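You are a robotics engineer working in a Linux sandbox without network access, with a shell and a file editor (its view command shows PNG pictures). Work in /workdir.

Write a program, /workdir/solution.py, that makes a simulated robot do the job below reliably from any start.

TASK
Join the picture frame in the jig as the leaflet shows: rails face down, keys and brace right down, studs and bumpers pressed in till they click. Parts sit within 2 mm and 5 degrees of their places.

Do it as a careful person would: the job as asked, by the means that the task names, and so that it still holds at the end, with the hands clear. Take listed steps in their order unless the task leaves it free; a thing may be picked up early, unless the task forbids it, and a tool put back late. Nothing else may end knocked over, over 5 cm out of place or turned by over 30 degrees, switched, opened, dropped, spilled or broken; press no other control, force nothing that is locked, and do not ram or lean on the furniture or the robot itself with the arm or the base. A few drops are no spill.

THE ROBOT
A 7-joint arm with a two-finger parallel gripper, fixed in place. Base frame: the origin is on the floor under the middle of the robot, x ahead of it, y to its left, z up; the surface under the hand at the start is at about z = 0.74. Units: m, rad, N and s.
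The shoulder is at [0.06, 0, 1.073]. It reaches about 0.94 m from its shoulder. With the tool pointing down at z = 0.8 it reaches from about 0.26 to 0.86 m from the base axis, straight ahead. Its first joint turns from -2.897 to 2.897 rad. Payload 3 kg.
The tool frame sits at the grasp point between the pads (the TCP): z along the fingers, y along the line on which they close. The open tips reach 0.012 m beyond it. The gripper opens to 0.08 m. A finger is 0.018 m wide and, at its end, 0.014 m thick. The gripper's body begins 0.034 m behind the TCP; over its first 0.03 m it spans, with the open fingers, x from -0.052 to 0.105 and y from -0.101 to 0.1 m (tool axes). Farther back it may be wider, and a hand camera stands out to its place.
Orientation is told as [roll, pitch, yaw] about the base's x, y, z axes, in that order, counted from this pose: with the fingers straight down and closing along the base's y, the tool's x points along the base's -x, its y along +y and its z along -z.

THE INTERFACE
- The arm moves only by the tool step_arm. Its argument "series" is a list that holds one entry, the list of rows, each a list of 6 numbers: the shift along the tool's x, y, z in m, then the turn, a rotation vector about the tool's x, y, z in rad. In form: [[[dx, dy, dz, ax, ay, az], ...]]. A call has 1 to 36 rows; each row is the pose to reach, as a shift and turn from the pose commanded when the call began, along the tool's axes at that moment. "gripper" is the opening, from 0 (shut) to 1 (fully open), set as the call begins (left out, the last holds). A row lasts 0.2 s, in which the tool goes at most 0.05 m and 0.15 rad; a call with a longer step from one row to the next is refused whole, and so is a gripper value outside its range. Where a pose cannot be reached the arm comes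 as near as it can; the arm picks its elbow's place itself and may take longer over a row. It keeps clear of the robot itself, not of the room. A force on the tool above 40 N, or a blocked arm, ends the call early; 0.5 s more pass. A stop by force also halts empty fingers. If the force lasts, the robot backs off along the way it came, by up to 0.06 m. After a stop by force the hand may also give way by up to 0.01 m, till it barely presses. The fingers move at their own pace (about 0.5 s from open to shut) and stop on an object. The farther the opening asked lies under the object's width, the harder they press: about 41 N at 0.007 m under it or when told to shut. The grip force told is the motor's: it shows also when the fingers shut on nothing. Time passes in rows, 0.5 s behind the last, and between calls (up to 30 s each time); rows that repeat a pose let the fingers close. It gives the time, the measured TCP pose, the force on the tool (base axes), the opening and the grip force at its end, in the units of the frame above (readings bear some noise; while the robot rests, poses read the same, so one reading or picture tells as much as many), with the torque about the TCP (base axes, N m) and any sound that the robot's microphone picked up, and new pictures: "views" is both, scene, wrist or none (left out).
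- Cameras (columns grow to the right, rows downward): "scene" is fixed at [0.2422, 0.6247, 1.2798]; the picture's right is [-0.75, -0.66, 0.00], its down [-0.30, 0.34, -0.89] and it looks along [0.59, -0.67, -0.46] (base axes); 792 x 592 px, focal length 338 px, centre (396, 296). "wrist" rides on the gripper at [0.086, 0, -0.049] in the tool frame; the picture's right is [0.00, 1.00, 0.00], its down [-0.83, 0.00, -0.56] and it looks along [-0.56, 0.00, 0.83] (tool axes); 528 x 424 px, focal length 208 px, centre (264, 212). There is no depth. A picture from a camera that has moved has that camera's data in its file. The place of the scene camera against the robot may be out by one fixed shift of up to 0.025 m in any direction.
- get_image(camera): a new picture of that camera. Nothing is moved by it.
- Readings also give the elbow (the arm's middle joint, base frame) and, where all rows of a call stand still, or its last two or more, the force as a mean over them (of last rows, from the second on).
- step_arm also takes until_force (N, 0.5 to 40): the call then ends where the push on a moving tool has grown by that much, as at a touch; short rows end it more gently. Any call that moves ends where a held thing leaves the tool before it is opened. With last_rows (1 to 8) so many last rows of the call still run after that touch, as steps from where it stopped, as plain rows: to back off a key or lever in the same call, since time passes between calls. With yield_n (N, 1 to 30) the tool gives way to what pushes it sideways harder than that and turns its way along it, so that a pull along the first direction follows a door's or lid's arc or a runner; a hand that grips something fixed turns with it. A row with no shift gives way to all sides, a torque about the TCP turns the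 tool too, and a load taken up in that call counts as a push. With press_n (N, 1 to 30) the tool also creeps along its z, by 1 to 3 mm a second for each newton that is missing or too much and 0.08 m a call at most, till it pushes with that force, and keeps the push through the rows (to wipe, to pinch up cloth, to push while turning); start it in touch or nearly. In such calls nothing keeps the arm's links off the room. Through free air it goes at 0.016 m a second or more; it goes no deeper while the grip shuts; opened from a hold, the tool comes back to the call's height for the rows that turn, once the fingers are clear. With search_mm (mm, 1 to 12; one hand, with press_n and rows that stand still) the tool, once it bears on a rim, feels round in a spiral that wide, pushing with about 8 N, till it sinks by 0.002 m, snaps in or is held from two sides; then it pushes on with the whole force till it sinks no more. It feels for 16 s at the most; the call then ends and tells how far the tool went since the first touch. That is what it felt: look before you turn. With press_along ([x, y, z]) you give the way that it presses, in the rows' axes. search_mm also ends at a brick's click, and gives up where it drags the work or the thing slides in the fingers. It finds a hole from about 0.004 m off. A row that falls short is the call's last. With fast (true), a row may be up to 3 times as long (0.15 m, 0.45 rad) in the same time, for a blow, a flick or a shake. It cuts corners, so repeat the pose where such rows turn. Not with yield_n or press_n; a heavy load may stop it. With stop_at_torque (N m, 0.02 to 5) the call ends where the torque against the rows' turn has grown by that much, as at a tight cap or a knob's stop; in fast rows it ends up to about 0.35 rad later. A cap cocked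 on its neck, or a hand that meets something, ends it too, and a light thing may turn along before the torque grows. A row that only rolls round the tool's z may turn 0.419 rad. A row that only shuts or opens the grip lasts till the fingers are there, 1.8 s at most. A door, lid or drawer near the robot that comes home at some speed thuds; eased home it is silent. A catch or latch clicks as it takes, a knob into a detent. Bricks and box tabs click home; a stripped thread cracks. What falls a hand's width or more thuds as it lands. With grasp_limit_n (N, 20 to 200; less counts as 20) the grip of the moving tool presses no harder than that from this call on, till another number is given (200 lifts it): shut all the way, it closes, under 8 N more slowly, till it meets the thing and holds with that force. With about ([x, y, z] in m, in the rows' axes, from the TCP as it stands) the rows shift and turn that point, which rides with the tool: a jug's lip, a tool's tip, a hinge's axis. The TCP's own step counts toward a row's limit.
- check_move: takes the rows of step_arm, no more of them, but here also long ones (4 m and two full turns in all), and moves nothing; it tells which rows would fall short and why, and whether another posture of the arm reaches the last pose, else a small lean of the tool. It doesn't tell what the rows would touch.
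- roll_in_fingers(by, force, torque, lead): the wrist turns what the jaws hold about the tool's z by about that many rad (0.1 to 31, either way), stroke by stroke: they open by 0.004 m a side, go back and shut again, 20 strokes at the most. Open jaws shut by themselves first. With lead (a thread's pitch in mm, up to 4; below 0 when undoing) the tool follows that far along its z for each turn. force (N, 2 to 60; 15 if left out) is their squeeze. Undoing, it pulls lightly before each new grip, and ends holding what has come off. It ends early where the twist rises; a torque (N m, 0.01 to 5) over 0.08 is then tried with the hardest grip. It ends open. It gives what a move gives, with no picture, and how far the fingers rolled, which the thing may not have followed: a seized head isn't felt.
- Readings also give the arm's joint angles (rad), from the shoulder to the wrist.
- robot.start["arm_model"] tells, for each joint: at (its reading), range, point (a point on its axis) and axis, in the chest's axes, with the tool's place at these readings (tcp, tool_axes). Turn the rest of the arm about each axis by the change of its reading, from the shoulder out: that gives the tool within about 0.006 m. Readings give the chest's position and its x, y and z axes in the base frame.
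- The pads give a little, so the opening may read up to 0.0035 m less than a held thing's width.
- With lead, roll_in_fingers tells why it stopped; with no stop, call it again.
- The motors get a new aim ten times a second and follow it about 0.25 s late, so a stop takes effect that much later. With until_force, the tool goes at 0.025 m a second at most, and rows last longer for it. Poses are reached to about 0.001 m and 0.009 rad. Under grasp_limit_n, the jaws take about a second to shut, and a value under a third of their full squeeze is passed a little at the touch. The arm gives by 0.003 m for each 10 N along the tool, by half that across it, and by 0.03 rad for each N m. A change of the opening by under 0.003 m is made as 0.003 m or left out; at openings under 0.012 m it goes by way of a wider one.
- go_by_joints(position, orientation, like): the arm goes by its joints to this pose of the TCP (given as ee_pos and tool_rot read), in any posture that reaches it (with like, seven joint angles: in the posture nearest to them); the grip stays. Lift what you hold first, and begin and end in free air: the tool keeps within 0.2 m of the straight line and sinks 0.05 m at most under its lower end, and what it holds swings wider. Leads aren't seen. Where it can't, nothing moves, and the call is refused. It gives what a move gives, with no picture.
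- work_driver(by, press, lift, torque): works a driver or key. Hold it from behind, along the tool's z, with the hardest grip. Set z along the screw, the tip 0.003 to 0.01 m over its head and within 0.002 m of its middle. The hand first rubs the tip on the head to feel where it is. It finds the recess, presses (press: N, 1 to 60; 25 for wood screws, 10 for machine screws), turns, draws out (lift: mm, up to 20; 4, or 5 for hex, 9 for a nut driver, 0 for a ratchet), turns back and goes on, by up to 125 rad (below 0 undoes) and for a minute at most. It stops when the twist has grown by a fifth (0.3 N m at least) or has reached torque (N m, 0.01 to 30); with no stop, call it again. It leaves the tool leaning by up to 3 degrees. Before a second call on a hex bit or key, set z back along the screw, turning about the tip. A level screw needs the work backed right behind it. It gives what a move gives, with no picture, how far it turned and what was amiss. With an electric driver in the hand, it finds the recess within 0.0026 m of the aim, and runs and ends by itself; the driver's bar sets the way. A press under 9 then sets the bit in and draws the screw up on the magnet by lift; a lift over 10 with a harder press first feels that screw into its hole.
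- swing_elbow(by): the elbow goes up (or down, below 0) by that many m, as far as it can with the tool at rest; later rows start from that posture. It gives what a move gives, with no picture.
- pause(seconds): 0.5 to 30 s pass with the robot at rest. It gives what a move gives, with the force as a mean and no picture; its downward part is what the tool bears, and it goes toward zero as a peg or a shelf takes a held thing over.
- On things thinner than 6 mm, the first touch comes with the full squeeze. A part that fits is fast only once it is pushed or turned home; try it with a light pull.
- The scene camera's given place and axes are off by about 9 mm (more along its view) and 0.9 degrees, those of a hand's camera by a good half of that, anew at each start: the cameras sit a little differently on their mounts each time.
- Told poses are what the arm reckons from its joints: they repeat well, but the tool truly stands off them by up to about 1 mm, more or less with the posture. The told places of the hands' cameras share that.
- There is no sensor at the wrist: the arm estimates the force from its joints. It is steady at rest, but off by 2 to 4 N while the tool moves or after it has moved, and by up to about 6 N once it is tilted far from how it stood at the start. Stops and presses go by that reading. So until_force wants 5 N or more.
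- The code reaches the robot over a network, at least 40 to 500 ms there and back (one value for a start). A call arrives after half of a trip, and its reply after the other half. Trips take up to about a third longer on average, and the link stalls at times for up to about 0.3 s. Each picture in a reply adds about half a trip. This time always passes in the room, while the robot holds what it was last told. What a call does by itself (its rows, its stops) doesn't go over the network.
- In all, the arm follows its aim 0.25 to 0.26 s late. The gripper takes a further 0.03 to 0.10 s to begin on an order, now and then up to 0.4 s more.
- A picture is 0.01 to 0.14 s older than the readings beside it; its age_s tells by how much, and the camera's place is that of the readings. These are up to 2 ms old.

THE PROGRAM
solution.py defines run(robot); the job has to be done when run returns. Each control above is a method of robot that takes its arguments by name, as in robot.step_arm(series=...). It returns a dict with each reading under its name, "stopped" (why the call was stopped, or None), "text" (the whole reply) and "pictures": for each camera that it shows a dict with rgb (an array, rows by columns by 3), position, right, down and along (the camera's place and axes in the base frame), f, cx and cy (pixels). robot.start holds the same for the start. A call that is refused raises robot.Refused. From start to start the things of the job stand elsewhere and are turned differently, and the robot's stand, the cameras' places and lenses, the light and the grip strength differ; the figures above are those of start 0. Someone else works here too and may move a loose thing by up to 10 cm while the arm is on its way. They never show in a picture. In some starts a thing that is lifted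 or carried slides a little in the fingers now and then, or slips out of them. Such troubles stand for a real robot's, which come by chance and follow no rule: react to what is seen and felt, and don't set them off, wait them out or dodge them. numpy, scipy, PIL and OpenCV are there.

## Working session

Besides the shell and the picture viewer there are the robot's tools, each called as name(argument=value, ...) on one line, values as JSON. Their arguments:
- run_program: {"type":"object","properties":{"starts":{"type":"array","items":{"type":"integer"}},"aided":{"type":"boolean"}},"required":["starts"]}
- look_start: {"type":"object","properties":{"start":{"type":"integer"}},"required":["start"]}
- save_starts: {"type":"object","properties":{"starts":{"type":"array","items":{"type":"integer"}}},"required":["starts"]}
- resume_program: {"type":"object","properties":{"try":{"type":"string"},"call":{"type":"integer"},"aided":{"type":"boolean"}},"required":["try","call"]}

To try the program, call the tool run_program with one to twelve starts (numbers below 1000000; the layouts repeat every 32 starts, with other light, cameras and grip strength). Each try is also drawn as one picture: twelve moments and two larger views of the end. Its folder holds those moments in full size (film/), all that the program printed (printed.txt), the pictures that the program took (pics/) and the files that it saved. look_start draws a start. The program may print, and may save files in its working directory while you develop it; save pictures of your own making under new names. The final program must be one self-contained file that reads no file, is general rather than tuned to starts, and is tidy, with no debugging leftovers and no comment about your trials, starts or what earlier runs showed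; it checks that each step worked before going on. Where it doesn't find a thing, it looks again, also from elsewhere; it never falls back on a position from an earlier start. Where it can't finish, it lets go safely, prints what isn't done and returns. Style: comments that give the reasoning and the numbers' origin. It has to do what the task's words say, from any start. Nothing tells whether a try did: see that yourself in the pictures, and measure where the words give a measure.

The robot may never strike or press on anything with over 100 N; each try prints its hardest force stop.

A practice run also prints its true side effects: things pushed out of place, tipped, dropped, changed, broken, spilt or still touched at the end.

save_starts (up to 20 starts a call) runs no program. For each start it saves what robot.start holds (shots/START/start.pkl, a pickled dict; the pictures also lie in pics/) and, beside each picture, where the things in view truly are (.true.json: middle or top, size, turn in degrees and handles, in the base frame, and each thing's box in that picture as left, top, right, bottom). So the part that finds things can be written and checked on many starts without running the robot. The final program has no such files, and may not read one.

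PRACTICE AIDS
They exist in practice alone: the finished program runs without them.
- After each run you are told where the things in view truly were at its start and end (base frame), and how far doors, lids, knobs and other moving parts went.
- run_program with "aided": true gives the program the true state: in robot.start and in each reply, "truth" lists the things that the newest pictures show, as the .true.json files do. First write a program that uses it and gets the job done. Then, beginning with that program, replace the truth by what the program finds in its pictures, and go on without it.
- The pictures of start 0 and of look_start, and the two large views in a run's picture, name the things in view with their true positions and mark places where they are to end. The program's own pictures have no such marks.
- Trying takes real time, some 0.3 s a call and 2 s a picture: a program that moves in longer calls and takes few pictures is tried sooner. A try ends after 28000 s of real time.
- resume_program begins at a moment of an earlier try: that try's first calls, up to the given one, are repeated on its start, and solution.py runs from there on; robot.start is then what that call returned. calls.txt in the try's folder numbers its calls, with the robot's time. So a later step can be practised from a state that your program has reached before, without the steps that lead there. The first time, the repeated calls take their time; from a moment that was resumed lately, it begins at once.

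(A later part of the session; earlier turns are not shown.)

```bash
cd /workdir && cat src/x_hoverdrop.py && cat src/g_job.py
```

```text
import random as _rnd
_R = _rnd.Random()
_hover = Job.hover
def hover(self, target, proud):
    arm = self.arm
    name = next(n for n, s in SHAPES.items() if s is arm.load[0])
    if _R.random() < 0.3:
        r = _R.choice([0, 3, 10])
        if r: self.go(pose(_R.uniform(-r, r), _R.uniform(-r, r), _R.uniform(3, 14)) @ self.aim(target, proud))
        else: _hover(self, target, proud)
        arm.run([arm.tool] * 2, arm.opening + 12)
        note('DROPPED', name, r, arm.tool[:3, 3])
        arm.run([raised(arm.tool, 25)]); arm.run([arm.tool] * 2, 0)
        arm.reply = dict(arm.reply, stopped='the held thing left the tool')
        self.check_load()
    _hover(self, target, proud)
Job.hover = hover
import builtins as _b
def print(*a): (note if _F[0] else _b.print)(*a)


# ---------------------------------------------------------------- the job

# Camera places (x, y) from which the board and the table around it are seen.
SURVEY = [(300, 40), (300, -150), (200, -260), (-200, -260), (-330, -140), (-330, 20)]
WIDE_SURVEY = [(0, -40), (450, -60), (450, -260), (0, -330), (-480, -260), (-480, -40),
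               (170, 60), (-170, 60)]
TRIES = 14          # for each seat; turning a part over takes two or three


class Job:
    def __init__(self, robot):
        self.arm = Arm(robot)
        self.jig, self.seats, self.loose = Part("jig", np.eye(4), fixed=True), all_seats(), []
        self.lost_at = None     # where a part was last known to be
        self.taken_at = None    # the tool's pose as it closed on the held part
        self.taken_for = None   # the seat that the held part is meant for
        self.blocked = []       # holds on the way to which the fingers met something
        self.wary = False       # the hand has run into something, so it goes by feel for now
        self.phantoms = []      # small parts that were seen from afar, but were not there to be taken

    # ------------------------------------------------------------ moving about

    def seated(self):
        return [seat.part for seat in self.seats if seat.part]

    def things(self, but=None):
        return [part for part in [self.jig] + self.seated() + self.loose if part is not but]

    def outline(self, opening):
        """Points over the hand and what it holds, in the tool's frame."""
        arm = self.arm
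        finger = FINGER[::3] + (0, max(arm.opening, opening or 0) / 2, 0)
        load = [apply(arm.load[1], arm.load[0].points)] if arm.load else []
        return np.vstack([HAND_BODY, finger, finger * (1, -1, 1)] + load)

    def go(self, goal, opening=None, **options):
        """Up, across and down, no higher than it takes to pass over everything, so that a part
        that slips has little way to fall."""
        arm, relief, points = self.arm, Relief(self.things()), self.outline(opening)
        here = arm.tool
        if near_leaflet(apply(goal, points), 0):
            raise Mishap("the leaflet is in the way")
        if self.wary:
            options["until_force"] = 15
        # A long way also clears whatever may lie unseen on the board, and after a bump, on the frame.
        floor = TABLE_Z if apart(here, goal) < 25 else 55 if self.wary else 28
        for height in range(int(min(here[2, 3], goal[2, 3])), 240, 6):
            ends = [raised(T, max(height - T[2, 3], 0)) for T in (here, goal)]
            sweep = np.vstack([apply(T, points) for T in ends[:1] + arm.line(*ends, 8.0, 0.06)])
            if sweep[:, 2].min() > floor and relief.clears(sweep, 5, 5) and not near_leaflet(sweep, 0):
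                break
        way = [T for T, end in zip(ends, (here, goal)) if T[2, 3] > end[2, 3] + 1]
        # A move that begins under load ends off by as much as the arm gave, so it is repeated.
        for goals in (way + [goal], [goal]):
            arrived = arm.move(*goals, opening=opening, **options)
            self.check_load()
            if not arrived:
                break
            if np.linalg.norm((arm.tool - goal)[:3, 3]) < 4:
                return
        self.wary = True
        raise Mishap(f"the arm fell short ({arm.stopped})")

    def look_down(self, point, height, yaw, opening=None):
        """A view from `height` above a point, or from as much higher as the hand needs."""
        arm, relief, outline = self.arm, Relief(self.things()), self.outline(opening)

        def placed(yaw):
            x, y = point[:2] - 8 * np.array([np.cos(yaw), np.sin(yaw)])
            return arm.camera_at(x, y, point[2] + height, yaw)

        tool = placed(yaw)
        # What is out of reach is seen aslant, and then has to lie between the fingers.
        if apart(tool @ arm.mount, pose(*point)) > 0.6 * height:
            tool = placed(arm.bearing(point))
        # What lies at the leaflet's foot is seen with the hand turned toward the robot.
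        if near_leaflet(apply(tool, outline), 40):
            tool = placed(arm.bearing(point) + PI)
        points = apply(tool, outline)
        lift = np.max(relief.height(points, 5) + 6 - points[:, 2], initial=0)
        while near_leaflet(points + lift * UP, 40):
            lift += 5
        self.go(raised(tool, lift), opening, look=True)
        return arm.view()

    def feel(self, goal, force, step=2.0):
        """Goes slowly toward a pose till the push grows by `force`, which has to be 5 or more to
        stand out from the reading's drift.  Returns how far above the pose the tool has stopped."""
        self.arm.move(goal, step=step, until_force=force)
        self.check_load()
        return self.arm.tool[2, 3] - goal[2, 3]

    def check_load(self):
        arm = self.arm
        # No part is as thin as 4.
        if arm.load and ("left the tool" in arm.stopped or arm.opening < 4):
            self.lost_at, arm.load = apply(arm.tool @ arm.load[1], arm.load[0].middle), None
            raise Mishap("the part slipped out of the fingers")

    def rise(self):
        """Goes up clear of everything, empty-handed, and sets the elbow right."""
        arm = self.arm
        if arm.tool[2, 3] < 70:
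            arm.move(raised(arm.tool, 80 - arm.tool[2, 3]))
        x, y = arm.tool[:2, 3]
        if arm.elbow_astray():
            self.go(hand(np.clip(x, -300, 300), np.clip(y, -60, 0), 150, arm.bearing((x, y))))
            arm.raise_elbow()

    # ------------------------------------------------------------ finding

    def missing(self):
        """The names of the parts that are still needed and whose places are unknown."""
        names = [seat.name for seat in self.seats if not seat.part]
        for part in self.loose:
            if part.name in names:
                names.remove(part.name)
        return names

    def look_round(self, places):
        """Views from 270 up, where a key still spans some 15 pixels."""
        views = []
        for x, y in places:
            self.go(self.arm.camera_at(x, y, 270, PI / 2, 0.25), 80, look=True)
            views.append(self.arm.view())
        return views

    def survey(self, views, fallen=True, lenient=False):
        self.loose += find_bars(views, self.missing(), self.things(), fallen)
        self.loose += find_small(views, self.missing(), self.things(), self.phantoms, lenient)

    def get_bearings(self):
        """Finds the jig, the board and the parts."""
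        arm = self.arm
        # A right fit explains nine tenths of the edges; one that sits on wrong edges, about half.
        for least in (0.85, 0.8, 0.75, 0.7):
            find_jig(arm)
            arm.raise_elbow()
            if calibrate(arm, least):
                break
        else:
            raise Stuck("the jig's corners are not to be made out")
        save_state(self)  #D
        views = self.look_round(SURVEY)
        board = find_board(views)
        # The board's far edges are good to some 7 mm only, so a small difference means nothing.
        if np.hypot(*board[:2, 3]) < 14 and abs(heading(board)) < 0.035:
            self.survey(views, fallen=False)
        else:
            arm.base = inv(board) @ arm.base
            self.shift_jig(inv(board))
            save_state(self)  #D

    def shift_jig(self, T):
        change = T @ inv(self.jig.pose)
        for thing in [self.jig] + self.seats + self.seated():
            thing.pose = change @ thing.pose

    def check_jig(self, view):
        """The jig is loose too: if its corners are not where they were, it is looked for."""
        T, found = fit_jig(self.jig.pose, view, self.seated())
        # A single view from the moving hand is good to some 2 mm.
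        if found is None or (found > 0.5 and apart(T, self.jig.pose) < 2.6):
            return
        for shift in (0, 100, -100):
            view = self.look_down(self.jig.middle + (shift, -80, 0), 240, PI / 2)
            score, T = match_corners(view, (-350, -300, 350, 300), 0, 2.0)
            T, found = fit_jig(T, view, self.seated())
            if score > 0.3 and found and found > 0.5:
                if apart(T, self.jig.pose) < 1.5 and abs(heading(inv(T) @ self.jig.pose)) < 0.012:
                    return
                self.shift_jig(T)
                raise Mishap("the jig has moved")
        raise Stuck("the jig is no longer to be seen")

    def find(self, seat):
        """The loose parts for a seat, the nearest first.  One that got lost is looked for at once, as it
        may lie in the way: first round where it was, then everywhere."""
        def parts():
            return [part for part in self.loose if part.name == seat.name]

        if self.lost_at is not None:
            (x, y, _), self.lost_at = self.lost_at, None
            # Its like nearby, known only from afar, would be taken for it; they are found anew too.
            self.loose = [part for part in self.loose if part.seen_close or part not in parts()
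                          or np.hypot(*(part.middle[:2] - (x, y))) > 120]
            views = self.look_round([(x, min(y, 60) - 70), (x + 30, min(y, 60) + 20)])
            # The bars around may have been knocked aside, or so far that they have to be found anew.
            for bar in list(self.loose):
                if bar.shape.long and np.hypot(*(bar.middle[:2] - (x, y))) < 180:
                    seen = locate_bar([bar.name], *bar.middle[:2], heading(bar.pose), views,
                                      Relief([self.jig]), 14, bar.pose)
                    note("refresh", bar.name, bar.middle, seen.middle, seen.score)  #D
                    if seen.score > 0.55:
                        bar.pose = seen.pose
                    elif seen.score < 0.25:
                        self.loose.remove(bar)
            # What shows clearly nearby counts, even if a look-alike farther off has been taken for it.
            self.loose += find_small(views, [seat.name] * 2, self.things(), self.phantoms, False, (x, y))
            self.survey(views)
            if not parts() and np.hypot(*(seat.spot[:2] - (x, y))) < 30 and seat.tries % 3:
                # Stuck halfway into its seat, a part shows only in a close look.
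                self.loose.append(Part(seat.name, raised(seat.pose, 8)))
        if not parts():
            # It may have been mistaken for another part, now and then even in a close look.
            self.loose = [part for part in self.loose if part.seen_close and seat.tries % 3]
            self.survey(self.look_round(SURVEY))
        if not parts():
            self.survey(self.look_round(WIDE_SURVEY), lenient=True)
        if not parts():
            self.phantoms = []
            raise Mishap(f"no {seat.name} is to be seen")
        # One that has dropped right by the seat would be in the way of any other.
        found = sorted(parts(), key=lambda part: apart(part.pose, seat.pose))
        return found[:1] if apart(found[0].pose, seat.pose) < 35 else found

    def relocate(self, part, views, reach):
        """Corrects a loose part's pose from close views; one that is gone is forgotten."""
        x, y, _ = part.middle
        relief = Relief([thing for thing in self.things(part) if thing.shape.long])
        # Parts that look alike from afar are told apart now.
        alike = next((names for names in (LONG_RAILS, ("key", "stud")) if part.name in names), [part.name])
        names = [name for name in alike if any(seat.name == name and not seat.part for seat in self.seats)]
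        if part.shape.long:
            seen = locate_bar(names, x, y, heading(part.pose), views, relief, reach, part.pose)
        else:
            seen = locate_small(names, x, y, views, relief, reach, part)
        note("relocate", part.name, part.middle, "->", seen.name, seen.middle, np.degrees(heading(seen.pose)), "up %.3f" % seen.pose[2, 2], seen.score)  #D
        # A part in full view scores about 0.7, and bare ground 0.1.  Brass blurs its own edges.
        if seen.score < (0.3 if seen.name == "stud" else 0.42):
            self.loose.remove(part)
            self.lost_at = part.middle
            self.phantoms += [part] * (not part.shape.long)
            raise Mishap(f"the {part.name} is not where it was")
        name = part.name
        for other in self.loose:
            if other.name == seen.name != name and name in LONG_RAILS:
                other.name, other.shape = name, part.shape
        vars(part).update(vars(seen), seen_close=True)
        # Two parts in one place are one part that was found twice.
        self.loose = [other for other in self.loose if other is part or not overlap(part, other)]
        if seen.name != name:
            raise Mishap(f"what looked like a {name} is a {seen.name}")

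    # ------------------------------------------------------------ taking and holding

    def choose_hold(self, part, seat):
        """The best hold on a part, or None, and whether it leads straight to the seat."""
        planner = Planner(self.arm, self.things(part), self.blocked)
        hold = planner.direct(part, seat)
        direct = hold is not None
        if not direct and not planner.topple(part):
            hold = planner.indirect(part)
        if hold: note("hold", part.name, "direct" if direct else "indirect", twist(hold.held)[:3], "yaw", np.degrees(self.arm.wrist_yaw(hold.tool)), "tilt", np.degrees(np.arcsin(hold.tool[2, 0])), "open", hold.opening, "cost", hold.cost)  #D
        return hold, direct

    def drag_free(self, part):
        """Tips over a part that can't be taken as it lies, or draws it away from its neighbours."""
        arm, planner = self.arm, Planner(self.arm, self.things(part))
        plan = planner.topple(part) or planner.drag(part)
        if plan:
            tool, shift = plan
            note("drag", part.name, tool[:3, 3], shift)  #D
            self.go(raised(tool, 15), 0)
            if self.feel(raised(tool, -4), 5, 1.5) > 0.5:
                # The rubber tips grip better than the board does.
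                steps = np.linspace(0, 1, int(np.linalg.norm(shift) / 3) + 2)
                arm.run([pose(*s * shift) @ arm.tool for s in steps], press_n=6, until_force=15)
< truncated lines 291-394 >
....name, held, arm.opening + 1, target)
        if way is None:
            raise Mishap(f"held so, the {seat.name} can't be brought to its place")
        arm.load = shape, held @ inv(way[1])

    def aim(self, target, proud):
        """The tool's pose that brings the held part `proud` mm over a place."""
        return raised(target, proud) @ inv(self.arm.load[1])

    def hover(self, target, proud):
        """Brings the held part exactly over a place.  The joints stick within a millimetre of
        their aim, so the move is repeated with what is left of the error."""
        arm, goal, corners = self.arm, self.aim(target, proud), self.arm.load[0].vertices
        self.go(raised(goal, 6))
        for lift in (2.5, 0, 0, 0, 0):
            arm.move(raised(goal, lift), step=2, rest=1)
            self.check_load()
            # Twice that much too high, it rests on something.
            if arm.tool[2, 3] > goal[2, 3] + lift + 2.2:
                arm.move(raised(arm.tool, 25), step=5)
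                self.wary = True
                raise Mishap("something lies in the way")
            error = apply(arm.tool @ arm.load[1], corners) - apply(target, corners)
            note("  hover", lift, np.hypot(*error.T[:2]).max())  #D
            if not lift and np.hypot(*error.T[:2]).max() < 0.35:
                break

    def measure_rails(self, view, near):
        """Corrects the poses of the seated rails from their edges near a point."""
        self.check_jig(view)
        for seat in self.seats[:4]:
            shape, T = seat.part.shape, seat.part.pose
            close = np.linalg.norm(apply(T, shape.points) - near, axis=1) < 45
            # Two mitres meet in one line, which tells nothing of either.
            x, y = np.abs(shape.points[:, 0]), shape.points[:, 1]
            close &= np.abs(x + y + 13.5 - shape.high[0]) > 0.5
            # The wider search is for a rail that has been pushed about in the jig.
            fits = [fit_edges(shape, T, [view], (0.8, 0.8, 0.02, 1e-4, 1e-4, 0.003), reaches, select=close)
                    for reaches in ((3, 2, 1.5), (7, 4, 2, 1.5))]
            T, found, count = max(fits, key=lambda fit: round(fit[1], 1))
            if count > 8:  #D
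                note("  rail", seat.name, twist(inv(seat.pose) @ T)[:2], 1e3 * twist(inv(seat.pose) @ T)[5], found, count)  #D
            if count > 8 and found > 0.5:
                seat.part.pose = T
            elif count > 15 and found < 0.3:
                raise Mishap(f"the {seat.name} is not to be made out in the jig")

    def place_of(self, seat):
        """A seat as it truly lies, from the rails that form it."""
        if seat.name == "brace":
            near, far = (apply(rail.part.pose, (0, 7, 0)) for rail in self.seats[:2])
            return flat(*(near + far)[:2] / 2, FRAME_Z, np.arctan2(*(far - near)[1::-1]))
        rails = [rail for rail in self.seats[:4] if np.min(np.linalg.norm(
            apply(rail.pose, rail.part.shape.points)[:, :2] - seat.pose[:2, 3], axis=1)) < 8]
        moved = [twist(inv(seat.pose) @ rail.part.pose @ inv(rail.pose) @ seat.pose) for rail in rails]
        note("  place", *[m[:2] for m in moved])  #D
        return seat.pose @ untwist(np.mean(moved, 0) * (1, 1, 0, 0, 0, 1))

    def fit_rail(self, seat):
        """Sets a rail down in the jig.  It is carried 27 over its place, its own height and 6 more."""
        arm = self.arm
        self.go(self.aim(seat.pose, 27), look=True)
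        self.check_hold(seat.name, arm.view())
        self.check_jig(arm.view())
        # A short rail comes down outside its place, clear of the mitres, to just over the jig's
        # corners.  Sliding inward, its mitres then set the long rails right.
        outside = seat.pose @ pose(y=-4 if seat.name == "short rail" else 0)
        self.go(self.aim(outside, 27), rest=1)
        if self.feel(self.aim(outside, 11.5), 8) < 2:
            self.feel(self.aim(seat.pose, 11.5), 10, 1.0)
            self.feel(self.aim(seat.pose, -1.5), 10, 1.5)
        note("rail at", twist(inv(seat.pose) @ arm.tool @ arm.load[1]), arm.reply["contact_force"])  #D
        if (arm.tool @ arm.load[1])[2, 3] > FRAME_Z + seat.proud:
            raise Mishap(f"the {seat.name} caught on its way down")
        self.let_go(arm.opening + 8)

    def search_in(self, entry):
        """Lowers a small part into its hole, feeling round for it if need be.  Returns how far
        above `entry` the tool has stayed."""
        arm = self.arm
        if self.feel(entry, 7, 1.0) > 1.5:
            arm.run([arm.tool] * 3, press_n=8, search_mm=3, press_along=(-arm.tool[2, :3]).tolist())
            self.check_load()
            note("searched", arm.tool[2, 3] - entry[2, 3], (arm.tool - entry)[:2, 3], arm.stopped[:40])  #D
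        return arm.tool[2, 3] - entry[2, 3]

    def ease_in(self, entry):
        """The same for the brace, which has to enter two pockets at once.

        The pads keep it level against some 0.25 N m only.  The 8 N of the robot's own search
        would tip one end in and wedge it, so it is rubbed round with half of that.
        """
        arm, count = self.arm, np.arange(97)
        push = float(np.clip(arm.reply["contact_force"][2] + 3.5, 2, 8))
        # A spiral out to 2.5 mm whose turns lie 0.5 mm apart, less than the play in the pockets.
        spiral = 0.25 * np.sqrt(count) * np.exp(3.2j * np.sqrt(count))
        left = self.feel(entry, 5, 1.0)
        for first in range(0, 96, 12):
            # On top of the rails it is 12 mm above `entry`.
            if left < 8:
                break
            steps = spiral[first + 1:first + 13] - spiral[first]
            arm.run([pose(step.real, step.imag) @ arm.tool for step in steps], press_n=push,
                    press_along=(-arm.tool[2, :3]).tolist())
            self.check_load()
            left = arm.tool[2, 3] - entry[2, 3]
            note("searched", left, (arm.tool - entry)[:2, 3])  #D
        return self.feel(raised(arm.tool, -left), 7, 1.0) if 1.5 < left < 8 else left

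    def rub_home(self):
        """For a brace that is stuck halfway.  Pulled up, it could take a rail along, so it is let go
        and rubbed round under the fingertips: on its high end, if only one end has dipped in."""
        arm = self.arm
        self.check_hold("brace", arm.view())
        ends = apply(arm.tool @ arm.load[1], [(-55, 0, 0), (55, 0, 0)])
        x, y, z = ends[ends[:, 2].argmax()] if np.ptp(ends[:, 2]) > 4 else ends.mean(0)
        self.let_go(arm.opening + 6)
        tool = hand(x, y, z + TIP, heading(self.jig.pose) + PI / 2)
        self.go(raised(tool, 14), 0)
        self.feel(raised(tool, FRAME_Z - z), 6, 1.5)
        arm.run([arm.tool] * 3, press_n=15, search_mm=3)
        note("RUBBED", ends[:, 2], arm.tool[2, 3] - TIP - FRAME_Z)  #D
        arm.move(raised(arm.tool, 30), step=6)

    def fit_inlay(self, seat):
        """Sets a key, the brace, a stud or a bumper well into its place and lets it go."""
        arm, depth = self.arm, 9 if SHAPES[seat.name].round else 14
        if seat.name == "brace":
            self.go(self.aim(seat.pose, depth + 12), look=True)
            view = arm.view()
        else:
            view = self.look_down(seat.spot, 85, yaw_of(self.aim(seat.pose, 0)))
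            self.measure_rails(view, seat.spot)
            if seat.tries > 1 and sits(seat, view):
                raise Mishap(f"there is a {seat.name} in that place already")
        self.check_hold(seat.name, view)
        target = self.place_of(seat)
        self.hover(target, depth + 1.5)
        entry = self.aim(target, seat.proud)
        if seat.name != "brace":
            tips = entry[2, 3] - tip_drop(np.arcsin(entry[2, 0]))
            entry = raised(entry, np.clip(FRAME_Z + 1 - tips, 0, 2.2))
        left = self.ease_in(entry) if seat.name == "brace" else self.search_in(entry)
        note("left", seat.name, left, twist(inv(entry) @ arm.tool)[:2], true_hold(self.arm, seat.name))  #D
        if left <= 1.5:
            self.let_go(arm.opening + 6)
        elif seat.name == "brace" and left < 9:
            self.rub_home()
        else:
            arm.move(raised(arm.tool, 20), step=5, look=True)
            self.check_load()
            self.check_hold(seat.name, arm.view())
            raise Mishap(f"the {seat.name} did not find its way in")

    def press(self, seat):
        """Presses a part home with the shut fingertips, a stud or bumper till it clicks.
        Returns whether it is down."""
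        arm, clicks = self.arm, SHAPES[seat.name].round
        tool = hand(*seat.spot[:2], seat.pose[2, 3] + TIP, heading(self.jig.pose) + PI / 2)
        self.go(raised(tool, seat.proud + 11), 0)
        height = self.feel(raised(tool, -3), 6, 1.5) - 3
        note("touch", height)  #D
        # Higher up lies something that is not in its place; lower down the place is empty.
        if not -2.2 < height < seat.proud + 4:
            return False
        # Pressing straight down, the arm also pushes away from its base with a third of the force,
        # which would shift the rails in the jig and twist the keys.  A lean of 10 degrees cancels that.
        bearing = arm.bearing(seat.spot)
        along = -np.array([0.18 * np.cos(bearing), 0.18 * np.sin(bearing), 0.984]) @ tool[:3, :3]
        # Push fits take up to 30 N.  The told height is good to half a millimetre, so the harder
        # press is for what is surely proud.
        for force in (24, 30, 30) if clicks else (15, 30):
            if not arm.clicked if clicks else height > (0.3 if force < 20 else 0.7):
                arm.run([arm.tool] * 10, press_n=force, press_along=along.tolist())
                height = arm.tool[2, 3] - tool[2, 3]
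                note("pressed", force, height, arm.reply["contact_force"], arm.clicked)  #D
        arm.move(raised(arm.tool, 30), step=6)
        return height < (1.6 if clicks and arm.clicked else 1)

    def look_at_seat(self, seat):
        return self.look_down(seat.spot, 100, heading(self.jig.pose) + PI / 2, 80)

    def fill(self, seat):
        """One try at getting a part into its seat."""
        arm = self.arm
        again, seat.in_doubt = seat.in_doubt and sits(seat, self.look_at_seat(seat)), False
        if not again:
            parts = self.find(seat)
            if seat.name == "brace":
                for spot in apply(seat.pose, [(-65, 0, 0), (65, 0, 0)]):
                    self.measure_rails(self.look_down(spot, 85, heading(seat.pose), 80), spot)
            if not self.take(parts, seat):
                return
            self.orient(seat)
            if "rail" in seat.name:
                self.fit_rail(seat)
            else:
                # Should this fail, the part may have dropped in by itself, or another lies in the way.
                arm.clicked, seat.in_doubt, self.lost_at = False, True, seat.spot
                self.fit_inlay(seat)
        seat.part, spot = Part(seat.name, seat.pose, fixed=True), seat.spot
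        try:
            down, view = self.press(seat), self.look_at_seat(seat)
            self.check_jig(view)
            # A stud that has dropped across its hole is as high as one that is in, but doesn't click.
            if not (sits(seat, view) and down) or again and seat.name == "stud" and not arm.clicked:
                raise Mishap(f"the {seat.name} does not sit right")
        except Mishap:
            seat.part, seat.in_doubt, self.lost_at = None, not again, spot
            raise
        seat.in_doubt, self.lost_at, self.blocked, self.phantoms, self.wary = False, None, [], [], False

    def inspect(self):
        """Looks over the whole frame, and closely at what seems amiss.  A seat whose part has
        gone counts as empty again."""
        views = [self.look_down(apply(self.jig.pose, (x, -65, FRAME_Z)), 150,
                                heading(self.jig.pose) + PI / 2, 80) for x in (-55, 55)]
        self.check_jig(views[1])
        for seat in self.seats:
            if seat.part and not sits(seat, views[int(apply(inv(self.jig.pose), seat.spot)[0] > 0)]):
                if not sits(seat, self.look_at_seat(seat)):
                    seat.part, self.lost_at = None, seat.spot
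                    raise Mishap(f"the {seat.name} is no longer in its place")

    def feel_keys(self):
        """A key that was drawn up when a rail got lifted looks the same from above, so all are felt."""
        for seat in self.seats:
            if seat.name == "key" and not self.press(seat):
                seat.part, seat.in_doubt, self.lost_at = None, True, seat.spot
                raise Mishap("a key is not right down")

    def work(self):
        """Fills the seats in their order, trying again after each mishap."""
        arm, ready, shaken = self.arm, False, False
        ready = resumed(self)  #D
        for _ in range(80):
            seat = next((seat for seat in self.seats if not seat.part), None)
            try:
                if seat:
                    seat.tries += 1
                    if seat.tries > TRIES:
                        raise Stuck(f"the {seat.name} would not go in")
                if not ready:
                    self.get_bearings()
                    ready = True
                checkpoint(self)  #D
                if arm.load:
                    self.lay_down()
                self.rise()
                if shaken and not seat:
                    self.feel_keys()
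                    shaken = False
                # Repeated trouble may come from a part that was fitted before.
                if not seat or seat.tries % 4 == 0:
                    self.inspect()
                if not seat:
                    # The hand ends well clear of both the frame and the leaflet.
                    self.go(arm.camera_at(*self.jig.middle[:2] - (0, 65), 220, PI / 2))
                    return
                self.fill(seat)
            # A fit that breaks down on a poor picture is also mended by another look.
            except (Mishap, ValueError, cv2.error) as mishap:
                note("MISHAP", mishap, "" if isinstance(mishap, Mishap) else _tb.format_exc())  #D
                print(f"Trying again: {mishap}.")
                shaken |= any(seat.part for seat in self.seats if seat.name == "key")
        raise Stuck("too much has gone wrong")

    def withdraw(self):
        """Sets down what is held and takes the hand away."""
        arm = self.arm
        if arm.load:
            self.go(raised(self.taken_at, 12))
            self.feel(self.taken_at, 6)
            self.let_go(arm.opening + 6)
        arm.move(raised(arm.tool, max(150 - arm.tool[2, 3], 1)))


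def run(robot):
    job = Job(robot)
    try:
        job.work()
    except (Stuck, Mishap) as trouble:
        print(f"Giving up: {trouble}.  Not done:", ", ".join(s.name for s in job.seats if not s.part))
    try:
        job.withdraw()
    except Mishap as mishap:
        print(f"The hand could not withdraw: {mishap}.")
```

```bash
cd /workdir && cat off.py; ls runs | tail -30; cat build.sh; head -c 600 solution.py
```

```text
"""offline helpers"""
import pickle, glob, sys, time
exec(open('/workdir/solution.py').read())
class Fake:
    def __init__(s, start): s.start = start
def decode(r):
    r = dict(r); r['pictures'] = {c: {**p, 'rgb': cv2.imdecode(p['rgb'], 1)} for c, p in r['pictures'].items()}
    return r
def load(run):
    s, L = pickle.load(open(f'/workdir/runs/{run}/log.pkl', 'rb'))[:2]
    st = pickle.load(open(f'/workdir/runs/{run}/state.pkl', 'rb'))
    if 'arm_model' not in s: raise SystemExit('no model')
    arm = Arm(Fake(s)); arm.base, arm.mount_error, arm.told_mount, arm.grey = st[:4]; arm.offset = st[5] if len(st) > 5 and np.ndim(st[5]) == 1 else np.zeros(3)
    def view(n):
        arm.reply = decode(L[n - 1][2]); return arm.view()
    return arm, L, st, view
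def truth(arm, L, upto=None):
    out = {}
    for _, _, r in L[:upto]:
        for t in r.get('truth', []):
            c = apply(arm.base, 1e3 * np.array(t['centre']))
            out[(t['name'], tuple(np.round(c / 5)))] = (t['name'], c, np.radians(t['yaw']) + heading(arm.base), t['tilt'])
    return list(out.values())
RUNS = ['008_start1', '008_start6', '010_start2', '010_start7', '010_start11', '010_start12', '010_start21']
def bgr(v): return np.ascontiguousarray(np.uint8(v.rgb[..., ::-1]))
049_start199
049_start200
050_start200
050_start201
050_start202
050_start203
050_start204
050_start205
051_start202
051_start206
051_start207
051_start208
051_start209
051_start210
052_start209
053_start202
054_start211
054_start212
054_start213
054_start214
054_start215
054_start216
054_start217
054_start218
055_start219
055_start220
055_start221
055_start222
055_start223
056_start223
#!/bin/bash
# build.sh main.py : development build
cd /workdir/src; cat [a-m]_*.py $1 dev.py > ../solution.py; python3 -m py_compile ../solution.py
"""Joins the picture frame in the jig, in the leaflet's order: long rails, short rails, keys,
brace, studs, bumpers.

The jig's red corners give the working frame and show how the camera truly sits on the hand.
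Parts are found by fitting their edges to the pictures.  Each is then looked at closely, taken,
looked at again in the fingers, set in by touch, pressed home, and checked by touch and sight.
A step that goes wrong raises a Mishap, after which the part is looked for afresh.

Lengths are in mm, forces in N.  Poses are 4x4 matrices in the working frame: its origin lies on
the green board u
```

run_program(starts=[224,225,226,227,228,229], aided=true)

```text
start 224: the program ran to its end; ended at 768 s after 327 calls; force stops 0; side effects: none; picture: runs/057_start224/film.png
truly, at the start (base frame, m): bottom rail middle [0.699, 0.373, 0.759], turned 166.0 degrees; plain rail middle [0.675, 0.296, 0.759], turned 0.0 degrees; short rail middle [0.737, 0.232, 0.759], turned 167.0 degrees; short rail middle [0.725, -0.224, 0.759], turned 0.0 degrees; dovetail key middle [0.56, -0.415, 0.768], turned -90.0 degrees; dovetail key middle [0.61, -0.415, 0.768], turned -90.0 degrees; dovetail key middle [0.66, -0.415, 0.768], turned -90.0 degrees; dovetail key middle [0.71, -0.415, 0.768], turned -90.0 degrees; pine brace middle [0.757, -0.314, 0.756], turned -108.0 degrees; hanging stud middle [0.486, -0.264, 0.748], turned -115.0 degrees; rubber bumper middle [0.511, 0.253, 0.759], turned -38.0 degrees; hanging stud middle [0.586, -0.345, 0.757], turned 119.0 degrees; rubber bumper middle [0.493, 0.129, 0.75], turned -118.0 degrees; corner jig middle [0.655, -0.03, 0.759], turned -90.0 degrees; green work board middle [0.675, -0.03, 0.751], turned -90.0 degrees
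truly, at the end (base frame, m): bottom rail middle [0.586, -0.03, 0.771], turned -90.0 degrees; plain rail middle [0.724, -0.03, 0.771], turned 90.0 degrees; short rail middle [0.655, 0.069, 0.771], turned 180.0 degrees; short rail middle [0.655, -0.129, 0.771], turned 0.0 degrees; dovetail key middle [0.586, -0.129, 0.775], turned -43.0 degrees; dovetail key middle [0.586, 0.069, 0.775], turned -136.0 degrees; dovetail key middle [0.724, 0.069, 0.775], turned -45.0 degrees; dovetail key middle [0.724, -0.129, 0.775], turned -138.0 degrees; pine brace middle [0.655, -0.03, 0.775], turned -90.0 degrees; hanging stud middle [0.655, 0.071, 0.786], turned 67.0 degrees; rubber bumper middle [0.583, -0.092, 0.784], turned -83.0 degrees; hanging stud middle [0.655, -0.131, 0.786], turned -82.0 degrees; rubber bumper middle [0.584, 0.032, 0.784], turned -133.0 degrees; corner jig middle [0.655, -0.03, 0.759], turned -90.0 degrees; green work board middle [0.675, -0.03, 0.751], turned -90.0 degrees; joining leaflet middle [0.945, -0.03, 0.873], turned -90.0 degrees

start 225: the program ran to its end; ended at 897 s after 392 calls; force stops 0; side effects: none; picture: runs/057_start225/film.png
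truly, at the start (base frame, m): bottom rail middle [0.182, 0.814, 0.759], turned 56.0 degrees; plain rail middle [0.268, 0.757, 0.759], turned 45.0 degrees; short rail middle [0.349, 0.733, 0.759], turned 45.0 degrees; short rail middle [0.671, 0.425, 0.759], turned 45.0 degrees; dovetail key middle [0.689, 0.174, 0.768], turned -45.0 degrees; dovetail key middle [0.725, 0.209, 0.768], turned -45.0 degrees; dovetail key middle [0.76, 0.244, 0.768], turned -45.0 degrees; dovetail key middle [0.795, 0.28, 0.768], turned -45.0 degrees; pine brace middle [0.735, 0.361, 0.756], turned -45.0 degrees; hanging stud middle [0.494, 0.312, 0.757], turned -77.0 degrees; rubber bumper middle [0.149, 0.603, 0.75], turned 73.0 degrees; hanging stud middle [0.603, 0.197, 0.757], turned 103.0 degrees; rubber bumper middle [0.219, 0.526, 0.75], turned -144.0 degrees; corner jig middle [0.484, 0.513, 0.759], turned -45.0 degrees; green work board middle [0.498, 0.527, 0.751], turned -45.0 degrees
truly, at the end (base frame, m): bottom rail middle [0.435, 0.464, 0.771], turned -45.0 degrees; plain rail middle [0.533, 0.563, 0.771], turned 135.0 degrees; short rail middle [0.414, 0.583, 0.771], turned -135.0 degrees; short rail middle [0.554, 0.444, 0.771], turned 45.0 degrees; dovetail key middle [0.505, 0.395, 0.775], turned 2.0 degrees; dovetail key middle [0.365, 0.535, 0.775], turned -92.0 degrees; dovetail key middle [0.463, 0.632, 0.775], turned 3.0 degrees; dovetail key middle [0.603, 0.493, 0.775], turned -91.0 degrees; pine brace middle [0.484, 0.514, 0.775], turned -45.0 degrees; hanging stud middle [0.412, 0.585, 0.786], turned 132.0 degrees; rubber bumper middle [0.477, 0.419, 0.784], turned 29.0 degrees; hanging stud middle [0.556, 0.442, 0.786], turned -58.0 degrees; rubber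 bumper middle [0.389, 0.506, 0.784], turned 145.0 degrees; corner jig middle [0.484, 0.513, 0.759], turned -45.0 degrees; green work board middle [0.498, 0.527, 0.751], turned -45.0 degrees; joining leaflet middle [0.689, 0.718, 0.873], turned -45.0 degrees

start 226: the program ran to its end; ended at 630 s after 322 calls; force stops 0; side effects: none; picture: runs/057_start226/film.png
truly, at the start (base frame, m): bottom rail middle [0.675, 0.371, 0.759], turned 0.0 degrees; plain rail middle [0.673, 0.323, 0.759], turned 0.0 degrees; short rail middle [0.715, 0.221, 0.759], turned 0.0 degrees; short rail middle [0.725, -0.224, 0.759], turned 0.0 degrees; dovetail key middle [0.56, -0.415, 0.768], turned -90.0 degrees; dovetail key middle [0.61, -0.415, 0.768], turned -90.0 degrees; dovetail key middle [0.66, -0.415, 0.768], turned -90.0 degrees; dovetail key middle [0.71, -0.415, 0.768], turned -90.0 degrees; pine brace middle [0.814, -0.361, 0.756], turned -50.0 degrees; hanging stud middle [0.564, -0.209, 0.757], turned 41.0 degrees; rubber bumper middle [0.463, 0.22, 0.75], turned 169.0 degrees; hanging stud middle [0.565, -0.29, 0.766], turned -90.0 degrees; rubber bumper middle [0.465, 0.141, 0.75], turned 154.0 degrees
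truly, at the end (base frame, m): bottom rail middle [0.587, -0.03, 0.771], turned -90.0 degrees; plain rail middle [0.725, -0.03, 0.771], turned 90.0 degrees; short rail middle [0.655, 0.069, 0.771], turned 180.0 degrees; short rail middle [0.656, -0.129, 0.771], turned 0.0 degrees; dovetail key middle [0.586, 0.069, 0.775], turned -135.0 degrees; dovetail key middle [0.587, -0.129, 0.775], turned -46.0 degrees; dovetail key middle [0.724, 0.069, 0.775], turned -45.0 degrees; dovetail key middle [0.725, -0.129, 0.775], turned -135.0 degrees; pine brace middle [0.655, -0.03, 0.775], turned -90.0 degrees; hanging stud middle [0.655, 0.072, 0.786], turned 67.0 degrees; rubber bumper middle [0.584, -0.092, 0.784], turned 124.0 degrees; hanging stud middle [0.656, -0.132, 0.786], turned -81.0 degrees; rubber bumper middle [0.584, 0.032, 0.784], turned 136.0 degrees; corner jig middle [0.655, -0.03, 0.759], turned -90.0 degrees; green work board middle [0.675, -0.03, 0.751], turned -90.0 degrees; joining leaflet middle [0.946, -0.026, 0.873], turned -90.0 degrees

start 227: the program ran to its end; ended at 760 s after 321 calls; force stops 0; side effects: none; picture: runs/057_start227/film.png
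truly, at the start (base frame, m): bottom rail middle [0.675, 0.471, 0.759], turned 0.0 degrees; plain rail middle [0.675, 0.396, 0.759], turned 0.0 degrees; short rail middle [0.715, 0.321, 0.759], turned 0.0 degrees; short rail middle [0.725, -0.124, 0.759], turned 0.0 degrees; dovetail key middle [0.56, -0.315, 0.768], turned -90.0 degrees; dovetail key middle [0.61, -0.315, 0.768], turned -90.0 degrees; dovetail key middle [0.66, -0.315, 0.768], turned -90.0 degrees; dovetail key middle [0.71, -0.315, 0.768], turned -90.0 degrees; pine brace middle [0.721, -0.246, 0.756], turned 91.0 degrees; hanging stud middle [0.469, -0.12, 0.748], turned -169.0 degrees; rubber bumper middle [0.522, 0.335, 0.759], turned 150.0 degrees; hanging stud middle [0.485, -0.168, 0.748], turned -122.0 degrees; rubber bumper middle [0.553, 0.246, 0.759], turned -134.0 degrees
truly, at the end (base frame, m): bottom rail middle [0.587, 0.07, 0.771], turned -90.0 degrees; plain rail middle [0.725, 0.07, 0.771], turned 90.0 degrees; short rail middle [0.656, 0.169, 0.771], turned 180.0 degrees; short rail middle [0.656, -0.029, 0.771], turned 0.0 degrees; dovetail key middle [0.587, -0.029, 0.775], turned -46.0 degrees; dovetail key middle [0.587, 0.169, 0.775], turned -135.0 degrees; dovetail key middle [0.725, 0.169, 0.775], turned -45.0 degrees; dovetail key middle [0.725, -0.029, 0.775], turned -135.0 degrees; pine brace middle [0.656, 0.07, 0.775], turned 90.0 degrees; hanging stud middle [0.656, 0.172, 0.786], turned 83.0 degrees; rubber bumper middle [0.585, 0.008, 0.784], turned 151.0 degrees; hanging stud middle [0.656, -0.032, 0.786], turned -84.0 degrees; rubber bumper middle [0.585, 0.132, 0.784], turned -178.0 degrees; corner jig middle [0.655, 0.07, 0.759], turned -90.0 degrees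; green work board middle [0.675, 0.07, 0.751], turned -90.0 degrees; joining leaflet middle [0.945, 0.07, 0.873], turned -90.0 degrees

start 228: the program ran to its end; ended at 724 s after 342 calls; force stops 0; side effects: none; picture: runs/057_start228/film.png
truly, at the start (base frame, m): bottom rail middle [0.25, 0.775, 0.759], turned 45.0 degrees; plain rail middle [0.303, 0.722, 0.759], turned 45.0 degrees; short rail middle [0.399, 0.705, 0.759], turned -126.0 degrees; short rail middle [0.706, 0.39, 0.759], turned 45.0 degrees; dovetail key middle [0.725, 0.138, 0.768], turned -45.0 degrees; dovetail key middle [0.76, 0.174, 0.768], turned -45.0 degrees; dovetail key middle [0.795, 0.209, 0.768], turned -45.0 degrees; dovetail key middle [0.831, 0.244, 0.768], turned -45.0 degrees; pine brace middle [0.86, 0.317, 0.756], turned 78.0 degrees; hanging stud middle [0.573, 0.281, 0.757], turned 79.0 degrees; rubber bumper middle [0.259, 0.552, 0.759], turned -69.0 degrees; hanging stud middle [0.697, 0.178, 0.757], turned 115.0 degrees; rubber bumper middle [0.343, 0.465, 0.759], turned 28.0 degrees; corner jig middle [0.52, 0.478, 0.759], turned -45.0 degrees; green work board middle [0.534, 0.492, 0.751], turned -45.0 degrees
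truly, at the end (base frame, m): bottom rail middle [0.471, 0.429, 0.771], turned -45.0 degrees; plain rail middle [0.568, 0.527, 0.771], turned 135.0 degrees; short rail middle [0.449, 0.547, 0.771], turned -135.0 degrees; short rail middle [0.59, 0.407, 0.771], turned 45.0 degrees; dovetail key middle [0.4, 0.498, 0.775], turned -89.0 degrees; dovetail key middle [0.541, 0.359, 0.775], turned -2.0 degrees; dovetail key middle [0.497, 0.596, 0.775], turned 3.0 degrees; dovetail key middle [0.638, 0.457, 0.775], turned -86.0 degrees; pine brace middle [0.519, 0.478, 0.775], turned -45.0 degrees; hanging stud middle [0.447, 0.549, 0.786], turned 142.0 degrees; rubber bumper middle [0.513, 0.383, 0.784], turned -69.0 degrees; hanging stud middle [0.592, 0.406, 0.786], turned -23.0 degrees; rubber bumper middle [0.425, 0.47, 0.784], turned 28.0 degrees; corner jig middle [0.519, 0.477, 0.759], turned -45.0 degrees; green work board middle [0.534, 0.492, 0.751], turned -45.0 degrees; joining leaflet middle [0.724, 0.682, 0.873], turned -45.0 degrees

start 229: the program ran to its end; ended at 998 s after 454 calls; force stops 0; side effects: none; picture: runs/057_start229/film.png
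truly, at the start (base frame, m): bottom rail middle [0.227, 0.779, 0.759], turned 22.0 degrees; plain rail middle [0.303, 0.722, 0.759], turned 45.0 degrees; short rail middle [0.385, 0.697, 0.759], turned 45.0 degrees; short rail middle [0.706, 0.39, 0.759], turned 45.0 degrees; dovetail key middle [0.725, 0.138, 0.768], turned -45.0 degrees; dovetail key middle [0.76, 0.173, 0.768], turned -45.0 degrees; dovetail key middle [0.795, 0.209, 0.768], turned -45.0 degrees; dovetail key middle [0.831, 0.244, 0.768], turned -45.0 degrees; pine brace middle [0.779, 0.318, 0.756], turned 76.0 degrees; hanging stud middle [0.583, 0.236, 0.757], turned -107.0 degrees; rubber bumper middle [0.238, 0.586, 0.759], turned -168.0 degrees; hanging stud middle [0.629, 0.2, 0.757], turned -147.0 degrees; rubber bumper middle [0.237, 0.503, 0.75], turned 108.0 degrees
truly, at the end (base frame, m): bottom rail middle [0.471, 0.429, 0.771], turned -45.0 degrees; plain rail middle [0.569, 0.526, 0.771], turned 135.0 degrees; short rail middle [0.45, 0.547, 0.771], turned -135.0 degrees; short rail middle [0.59, 0.407, 0.771], turned 45.0 degrees; dovetail key middle [0.401, 0.498, 0.775], turned -91.0 degrees; dovetail key middle [0.541, 0.359, 0.775], turned 0.0 degrees; dovetail key middle [0.499, 0.596, 0.775], turned -180.0 degrees; dovetail key middle [0.639, 0.456, 0.775], turned -90.0 degrees; pine brace middle [0.52, 0.477, 0.775], turned 135.0 degrees; hanging stud middle [0.448, 0.549, 0.786], turned 122.0 degrees; rubber bumper middle [0.514, 0.383, 0.784], turned -152.0 degrees; hanging stud middle [0.592, 0.405, 0.786], turned -34.0 degrees; rubber bumper middle [0.426, 0.471, 0.784], turned 92.0 degrees; corner jig middle [0.52, 0.477, 0.759], turned -45.0 degrees; green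 work board middle [0.534, 0.491, 0.751], turned -45.0 degrees; joining leaflet middle [0.725, 0.682, 0.873], turned -45.0 degrees
```

```bash
cd /workdir && ls runs/057_start228 runs/048_start190 2>/dev/null | head -40; cat summ.py; sed -n 1,250p src/a_shapes.py | grep -n -i -B1 -A8 "key" | head -120
```

```text
runs/057_start228:
calls.txt
ck.pkl
film
film.png
log.pkl
notes.txt
pics
printed.txt
solution.py
state.pkl
"""compact digest of runs: summ.py PREFIX [-v]"""
import sys, glob, re, numpy as np
for d in sorted(glob.glob(f'/workdir/runs/{sys.argv[1]}*'), key=lambda d: (d.split('/')[-1][:3], int(d.split('start')[1].split('_')[0]))):
    try: T = open(d + '/notes.txt').read().splitlines()
    except FileNotFoundError: continue
    out = []
    for l in T:
        w = l.split()
        if len(w) < 2: continue
        n, k = w[0], w[1]
        if k == 'plate': out.append('plate%s/%s' % (w[2], w[-1]))
        elif k == 'drag': out.append('DRAG')
        elif k == 'MISHAP': out.append('\n   ' + n + ' !' + ' '.join(w[2:])[:60] + '\n  ')
        elif k == 'left': out.append('%s%.0f' % (w[2][:2], float(w[3])))
        elif k == 'searched': out.append('(s%.0f %s)' % (float(w[2]), re.search(r'\[(.*?)\]', l).group(1)))
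        elif k == 'rail' and w[2] == 'at':
            v = np.array(re.search(r'\[(.*?)\]', l).group(1).split(), float); out.append('r%.0f' % v[2])
        elif k == 'lay': out.append('lay')
        elif k == 'in':
            m = re.search(r'in hand \D+ (\S+) (\[.*?\]) (\[.*?\])(.*)', l); a = float(m[1])
            s = np.array(m[2][1:-1].split(), float); r = np.array(m[3][1:-1].split(), float)
            t = re.search(r'TRUE \[(.*?)\] tilt (\d+) vs (\d+)', l); off = False
            if t:
                v = np.array(t[1].split(), float); off = np.hypot(v[0] - s[0], v[2] - s[2]) > 2.6
            if np.hypot(s[0], s[2]) > 1.6 or abs(r[1]) > 3 or off or a < 0.3:
                out.append('\n   %s %s %.2f x%.1f z%.1f t%.0f%s\n  ' % (n, w[3], a, s[0], s[2], r[1], ' true x%.1f z%.1f %s/%s' % (v[0], v[2], t[2], t[3]) if t else ''))
        elif k == 'board' and (np.hypot(*map(float, re.search(r'\[(.*?)\]', l).group(1).split())) > 5): out.append(l)
        elif k == 'SEATED':
            v = np.array(re.search(r'\[(.*?)\]', l).group(1).split(), float); s = float(w[-1])
            if (s < (.8 if w[2] == 'key' else .45) or np.hypot(*v[:2]) > 2.4) and s > 0.1: out.append('[%s %s off %.1f sc %.2f]' % (n, w[2], np.hypot(*v[:2]), s))
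        elif k == 'pressed' and (int(w[2]) >= 30 or w[-1] == 'True'): out.append('P' + w[2] + w[-1][0])
        elif k == 'Traceback': out.append('CRASH')
        elif k == 'cpu': out.append('end' + n)
    print(d.split('/')[-1], re.sub(r'\n\s*\n', '\n', ' '.join(out)))
1:"""Joins the picture frame in the jig, in the leaflet's order: long rails, short rails, keys,
2-brace, studs, bumpers.
3-
4-The jig's red corners give the working frame and show how the camera truly sits on the hand.
5-Parts are found by fitting their edges to the pictures.  Each is then looked at closely, taken,
6-looked at again in the fingers, set in by touch, pressed home, and checked by touch and sight.
7-A step that goes wrong raises a Mishap, after which the part is looked for afresh.
8-
9-Lengths are in mm, forces in N.  Poses are 4x4 matrices in the working frame: its origin lies on
--
163-
164:    The pocket in each mitre takes half a key, with 0.3 mm of play all round.
165-    """
166-    along, inward = np.array([-1, 1]) / 2 ** 0.5, np.array([-1, -1]) / 2 ** 0.5
167-    neck = np.array([half - 16, 2.5])
168-    right = [(half, -13.5), neck - 3.3 * along, neck - 5.83 * along + 10.3 * inward,
169-             neck + 5.83 * along + 10.3 * inward, neck + 3.3 * along, (half - 27, 13.5)]
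170-    if brace_pocket:
171-        right += [(6.35, 13.5), (9.35, 0.7)]
172-    right = np.array(right)
--
190-    "short rail": rail_shape(85, False, [(0, 0)]),
191:    "key": Shape([([(10, -5.5), (10, 5.5), (0, 3), (-10, 5.5), (-10, -5.5), (0, -3)], -14, 0)]),
192-    "brace": Shape([(np.vstack([BRACE_END, -BRACE_END]), -14, 0)]),
193-    "stud": Shape([(circle(7.8), -7.8, 0), (circle(4.4), -13.3, -7.8), (circle(7.8), -16, -13.3),
194-                   (circle(2.8, 12), -24.6, -16)]),
195-    "bumper": Shape([(circle(9), -11.6, 0), (circle(2.8, 12), -20.6, -11.6)]),
196-}
197-PARTS = tuple(SHAPES)
198-LONG_RAILS = ("plain rail", "bottom rail")
199:MATERIAL = {"key": "yellow", "stud": "yellow", "bumper": "white"}
200-
201-# Heights over the green board.
202-TABLE_Z, PLATE_Z, CORNER_Z, FRAME_Z, HOLDER_Z = -9.0, 12.0, 21.0, 33.0, 14.0
203-BOARD = Shape([(oblong(880, 330, 0, 20), TABLE_Z, 0)], spacing=20)
204-CORNER_SIGNS = [(-1, -1), (1, -1), (1, 1), (-1, 1)]
205-CORNERS = [Shape([(corner_outline(*signs), PLATE_Z, CORNER_Z)], spacing=3) for signs in CORNER_SIGNS]
206-SHAPES["jig"] = Shape([corner.prisms[0] for corner in CORNERS] + [(oblong(270, 210), 0, PLATE_Z)],
207-                      spacing=3)
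208:# The two holders for studs and bumpers, and the block for the keys.
209-BLOCKS = Shape([(oblong(90, 36, 235, -90), 0, HOLDER_Z), (oblong(90, 36, -240, -90), 0, HOLDER_Z),
210-                (oblong(60, 200, 385, -20), 0, 12)], spacing=99)
211-HOLDER_HOLES = [(210, -90), (260, -90), (-215, -90), (-265, -90)]
212-# The leaflet is a wedge behind the jig: y of its foot, half its width, its slope, its height.
213-LEAFLET_Y, LEAFLET_X, LEAFLET_SLOPE, LEAFLET_Z = 192.0, 210.0, 1.4, 256.0
214-LEAFLET = np.array([(side * LEAFLET_X, y, z) for side in (-1, 1) for y, z in
215-                    ((LEAFLET_Y, TABLE_Z), (390, TABLE_Z), (380, LEAFLET_Z))])
216-
```

```bash
cd /workdir && for s in 224 225 226 227 228 229; do echo == $s; grep -c DROPPED runs/057_start$s/notes.txt; grep MISHAP runs/057_start$s/notes.txt | cut -c1-110; done
```

```text
== 224
2
#121 MISHAP the part slipped out of the fingers 
#201 MISHAP the part slipped out of the fingers 
== 225
5
#140 MISHAP the part slipped out of the fingers 
#170 MISHAP the part slipped out of the fingers 
#212 MISHAP the part slipped out of the fingers 
#216 MISHAP the brace does not sit right 
#232 MISHAP the part slipped out of the fingers 
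#238 MISHAP the brace does not sit right 
#259 MISHAP the part slipped out of the fingers 
== 226
1
#258 MISHAP the part slipped out of the fingers 
== 227
2
#126 MISHAP the part slipped out of the fingers 
#241 MISHAP the part slipped out of the fingers 
== 228
1
#56 MISHAP the short rail is not where it was 
#261 MISHAP the part slipped out of the fingers 
== 229
5
#28 MISHAP the part slipped out of the fingers 
#180 MISHAP the part slipped out of the fingers 
#212 MISHAP the part slipped out of the fingers 
#234 MISHAP the part slipped out of the fingers 
#238 MISHAP the brace does not sit right 
#304 MISHAP the part slipped out of the fingers 
#334 MISHAP the part slipped out of the fingers 
```

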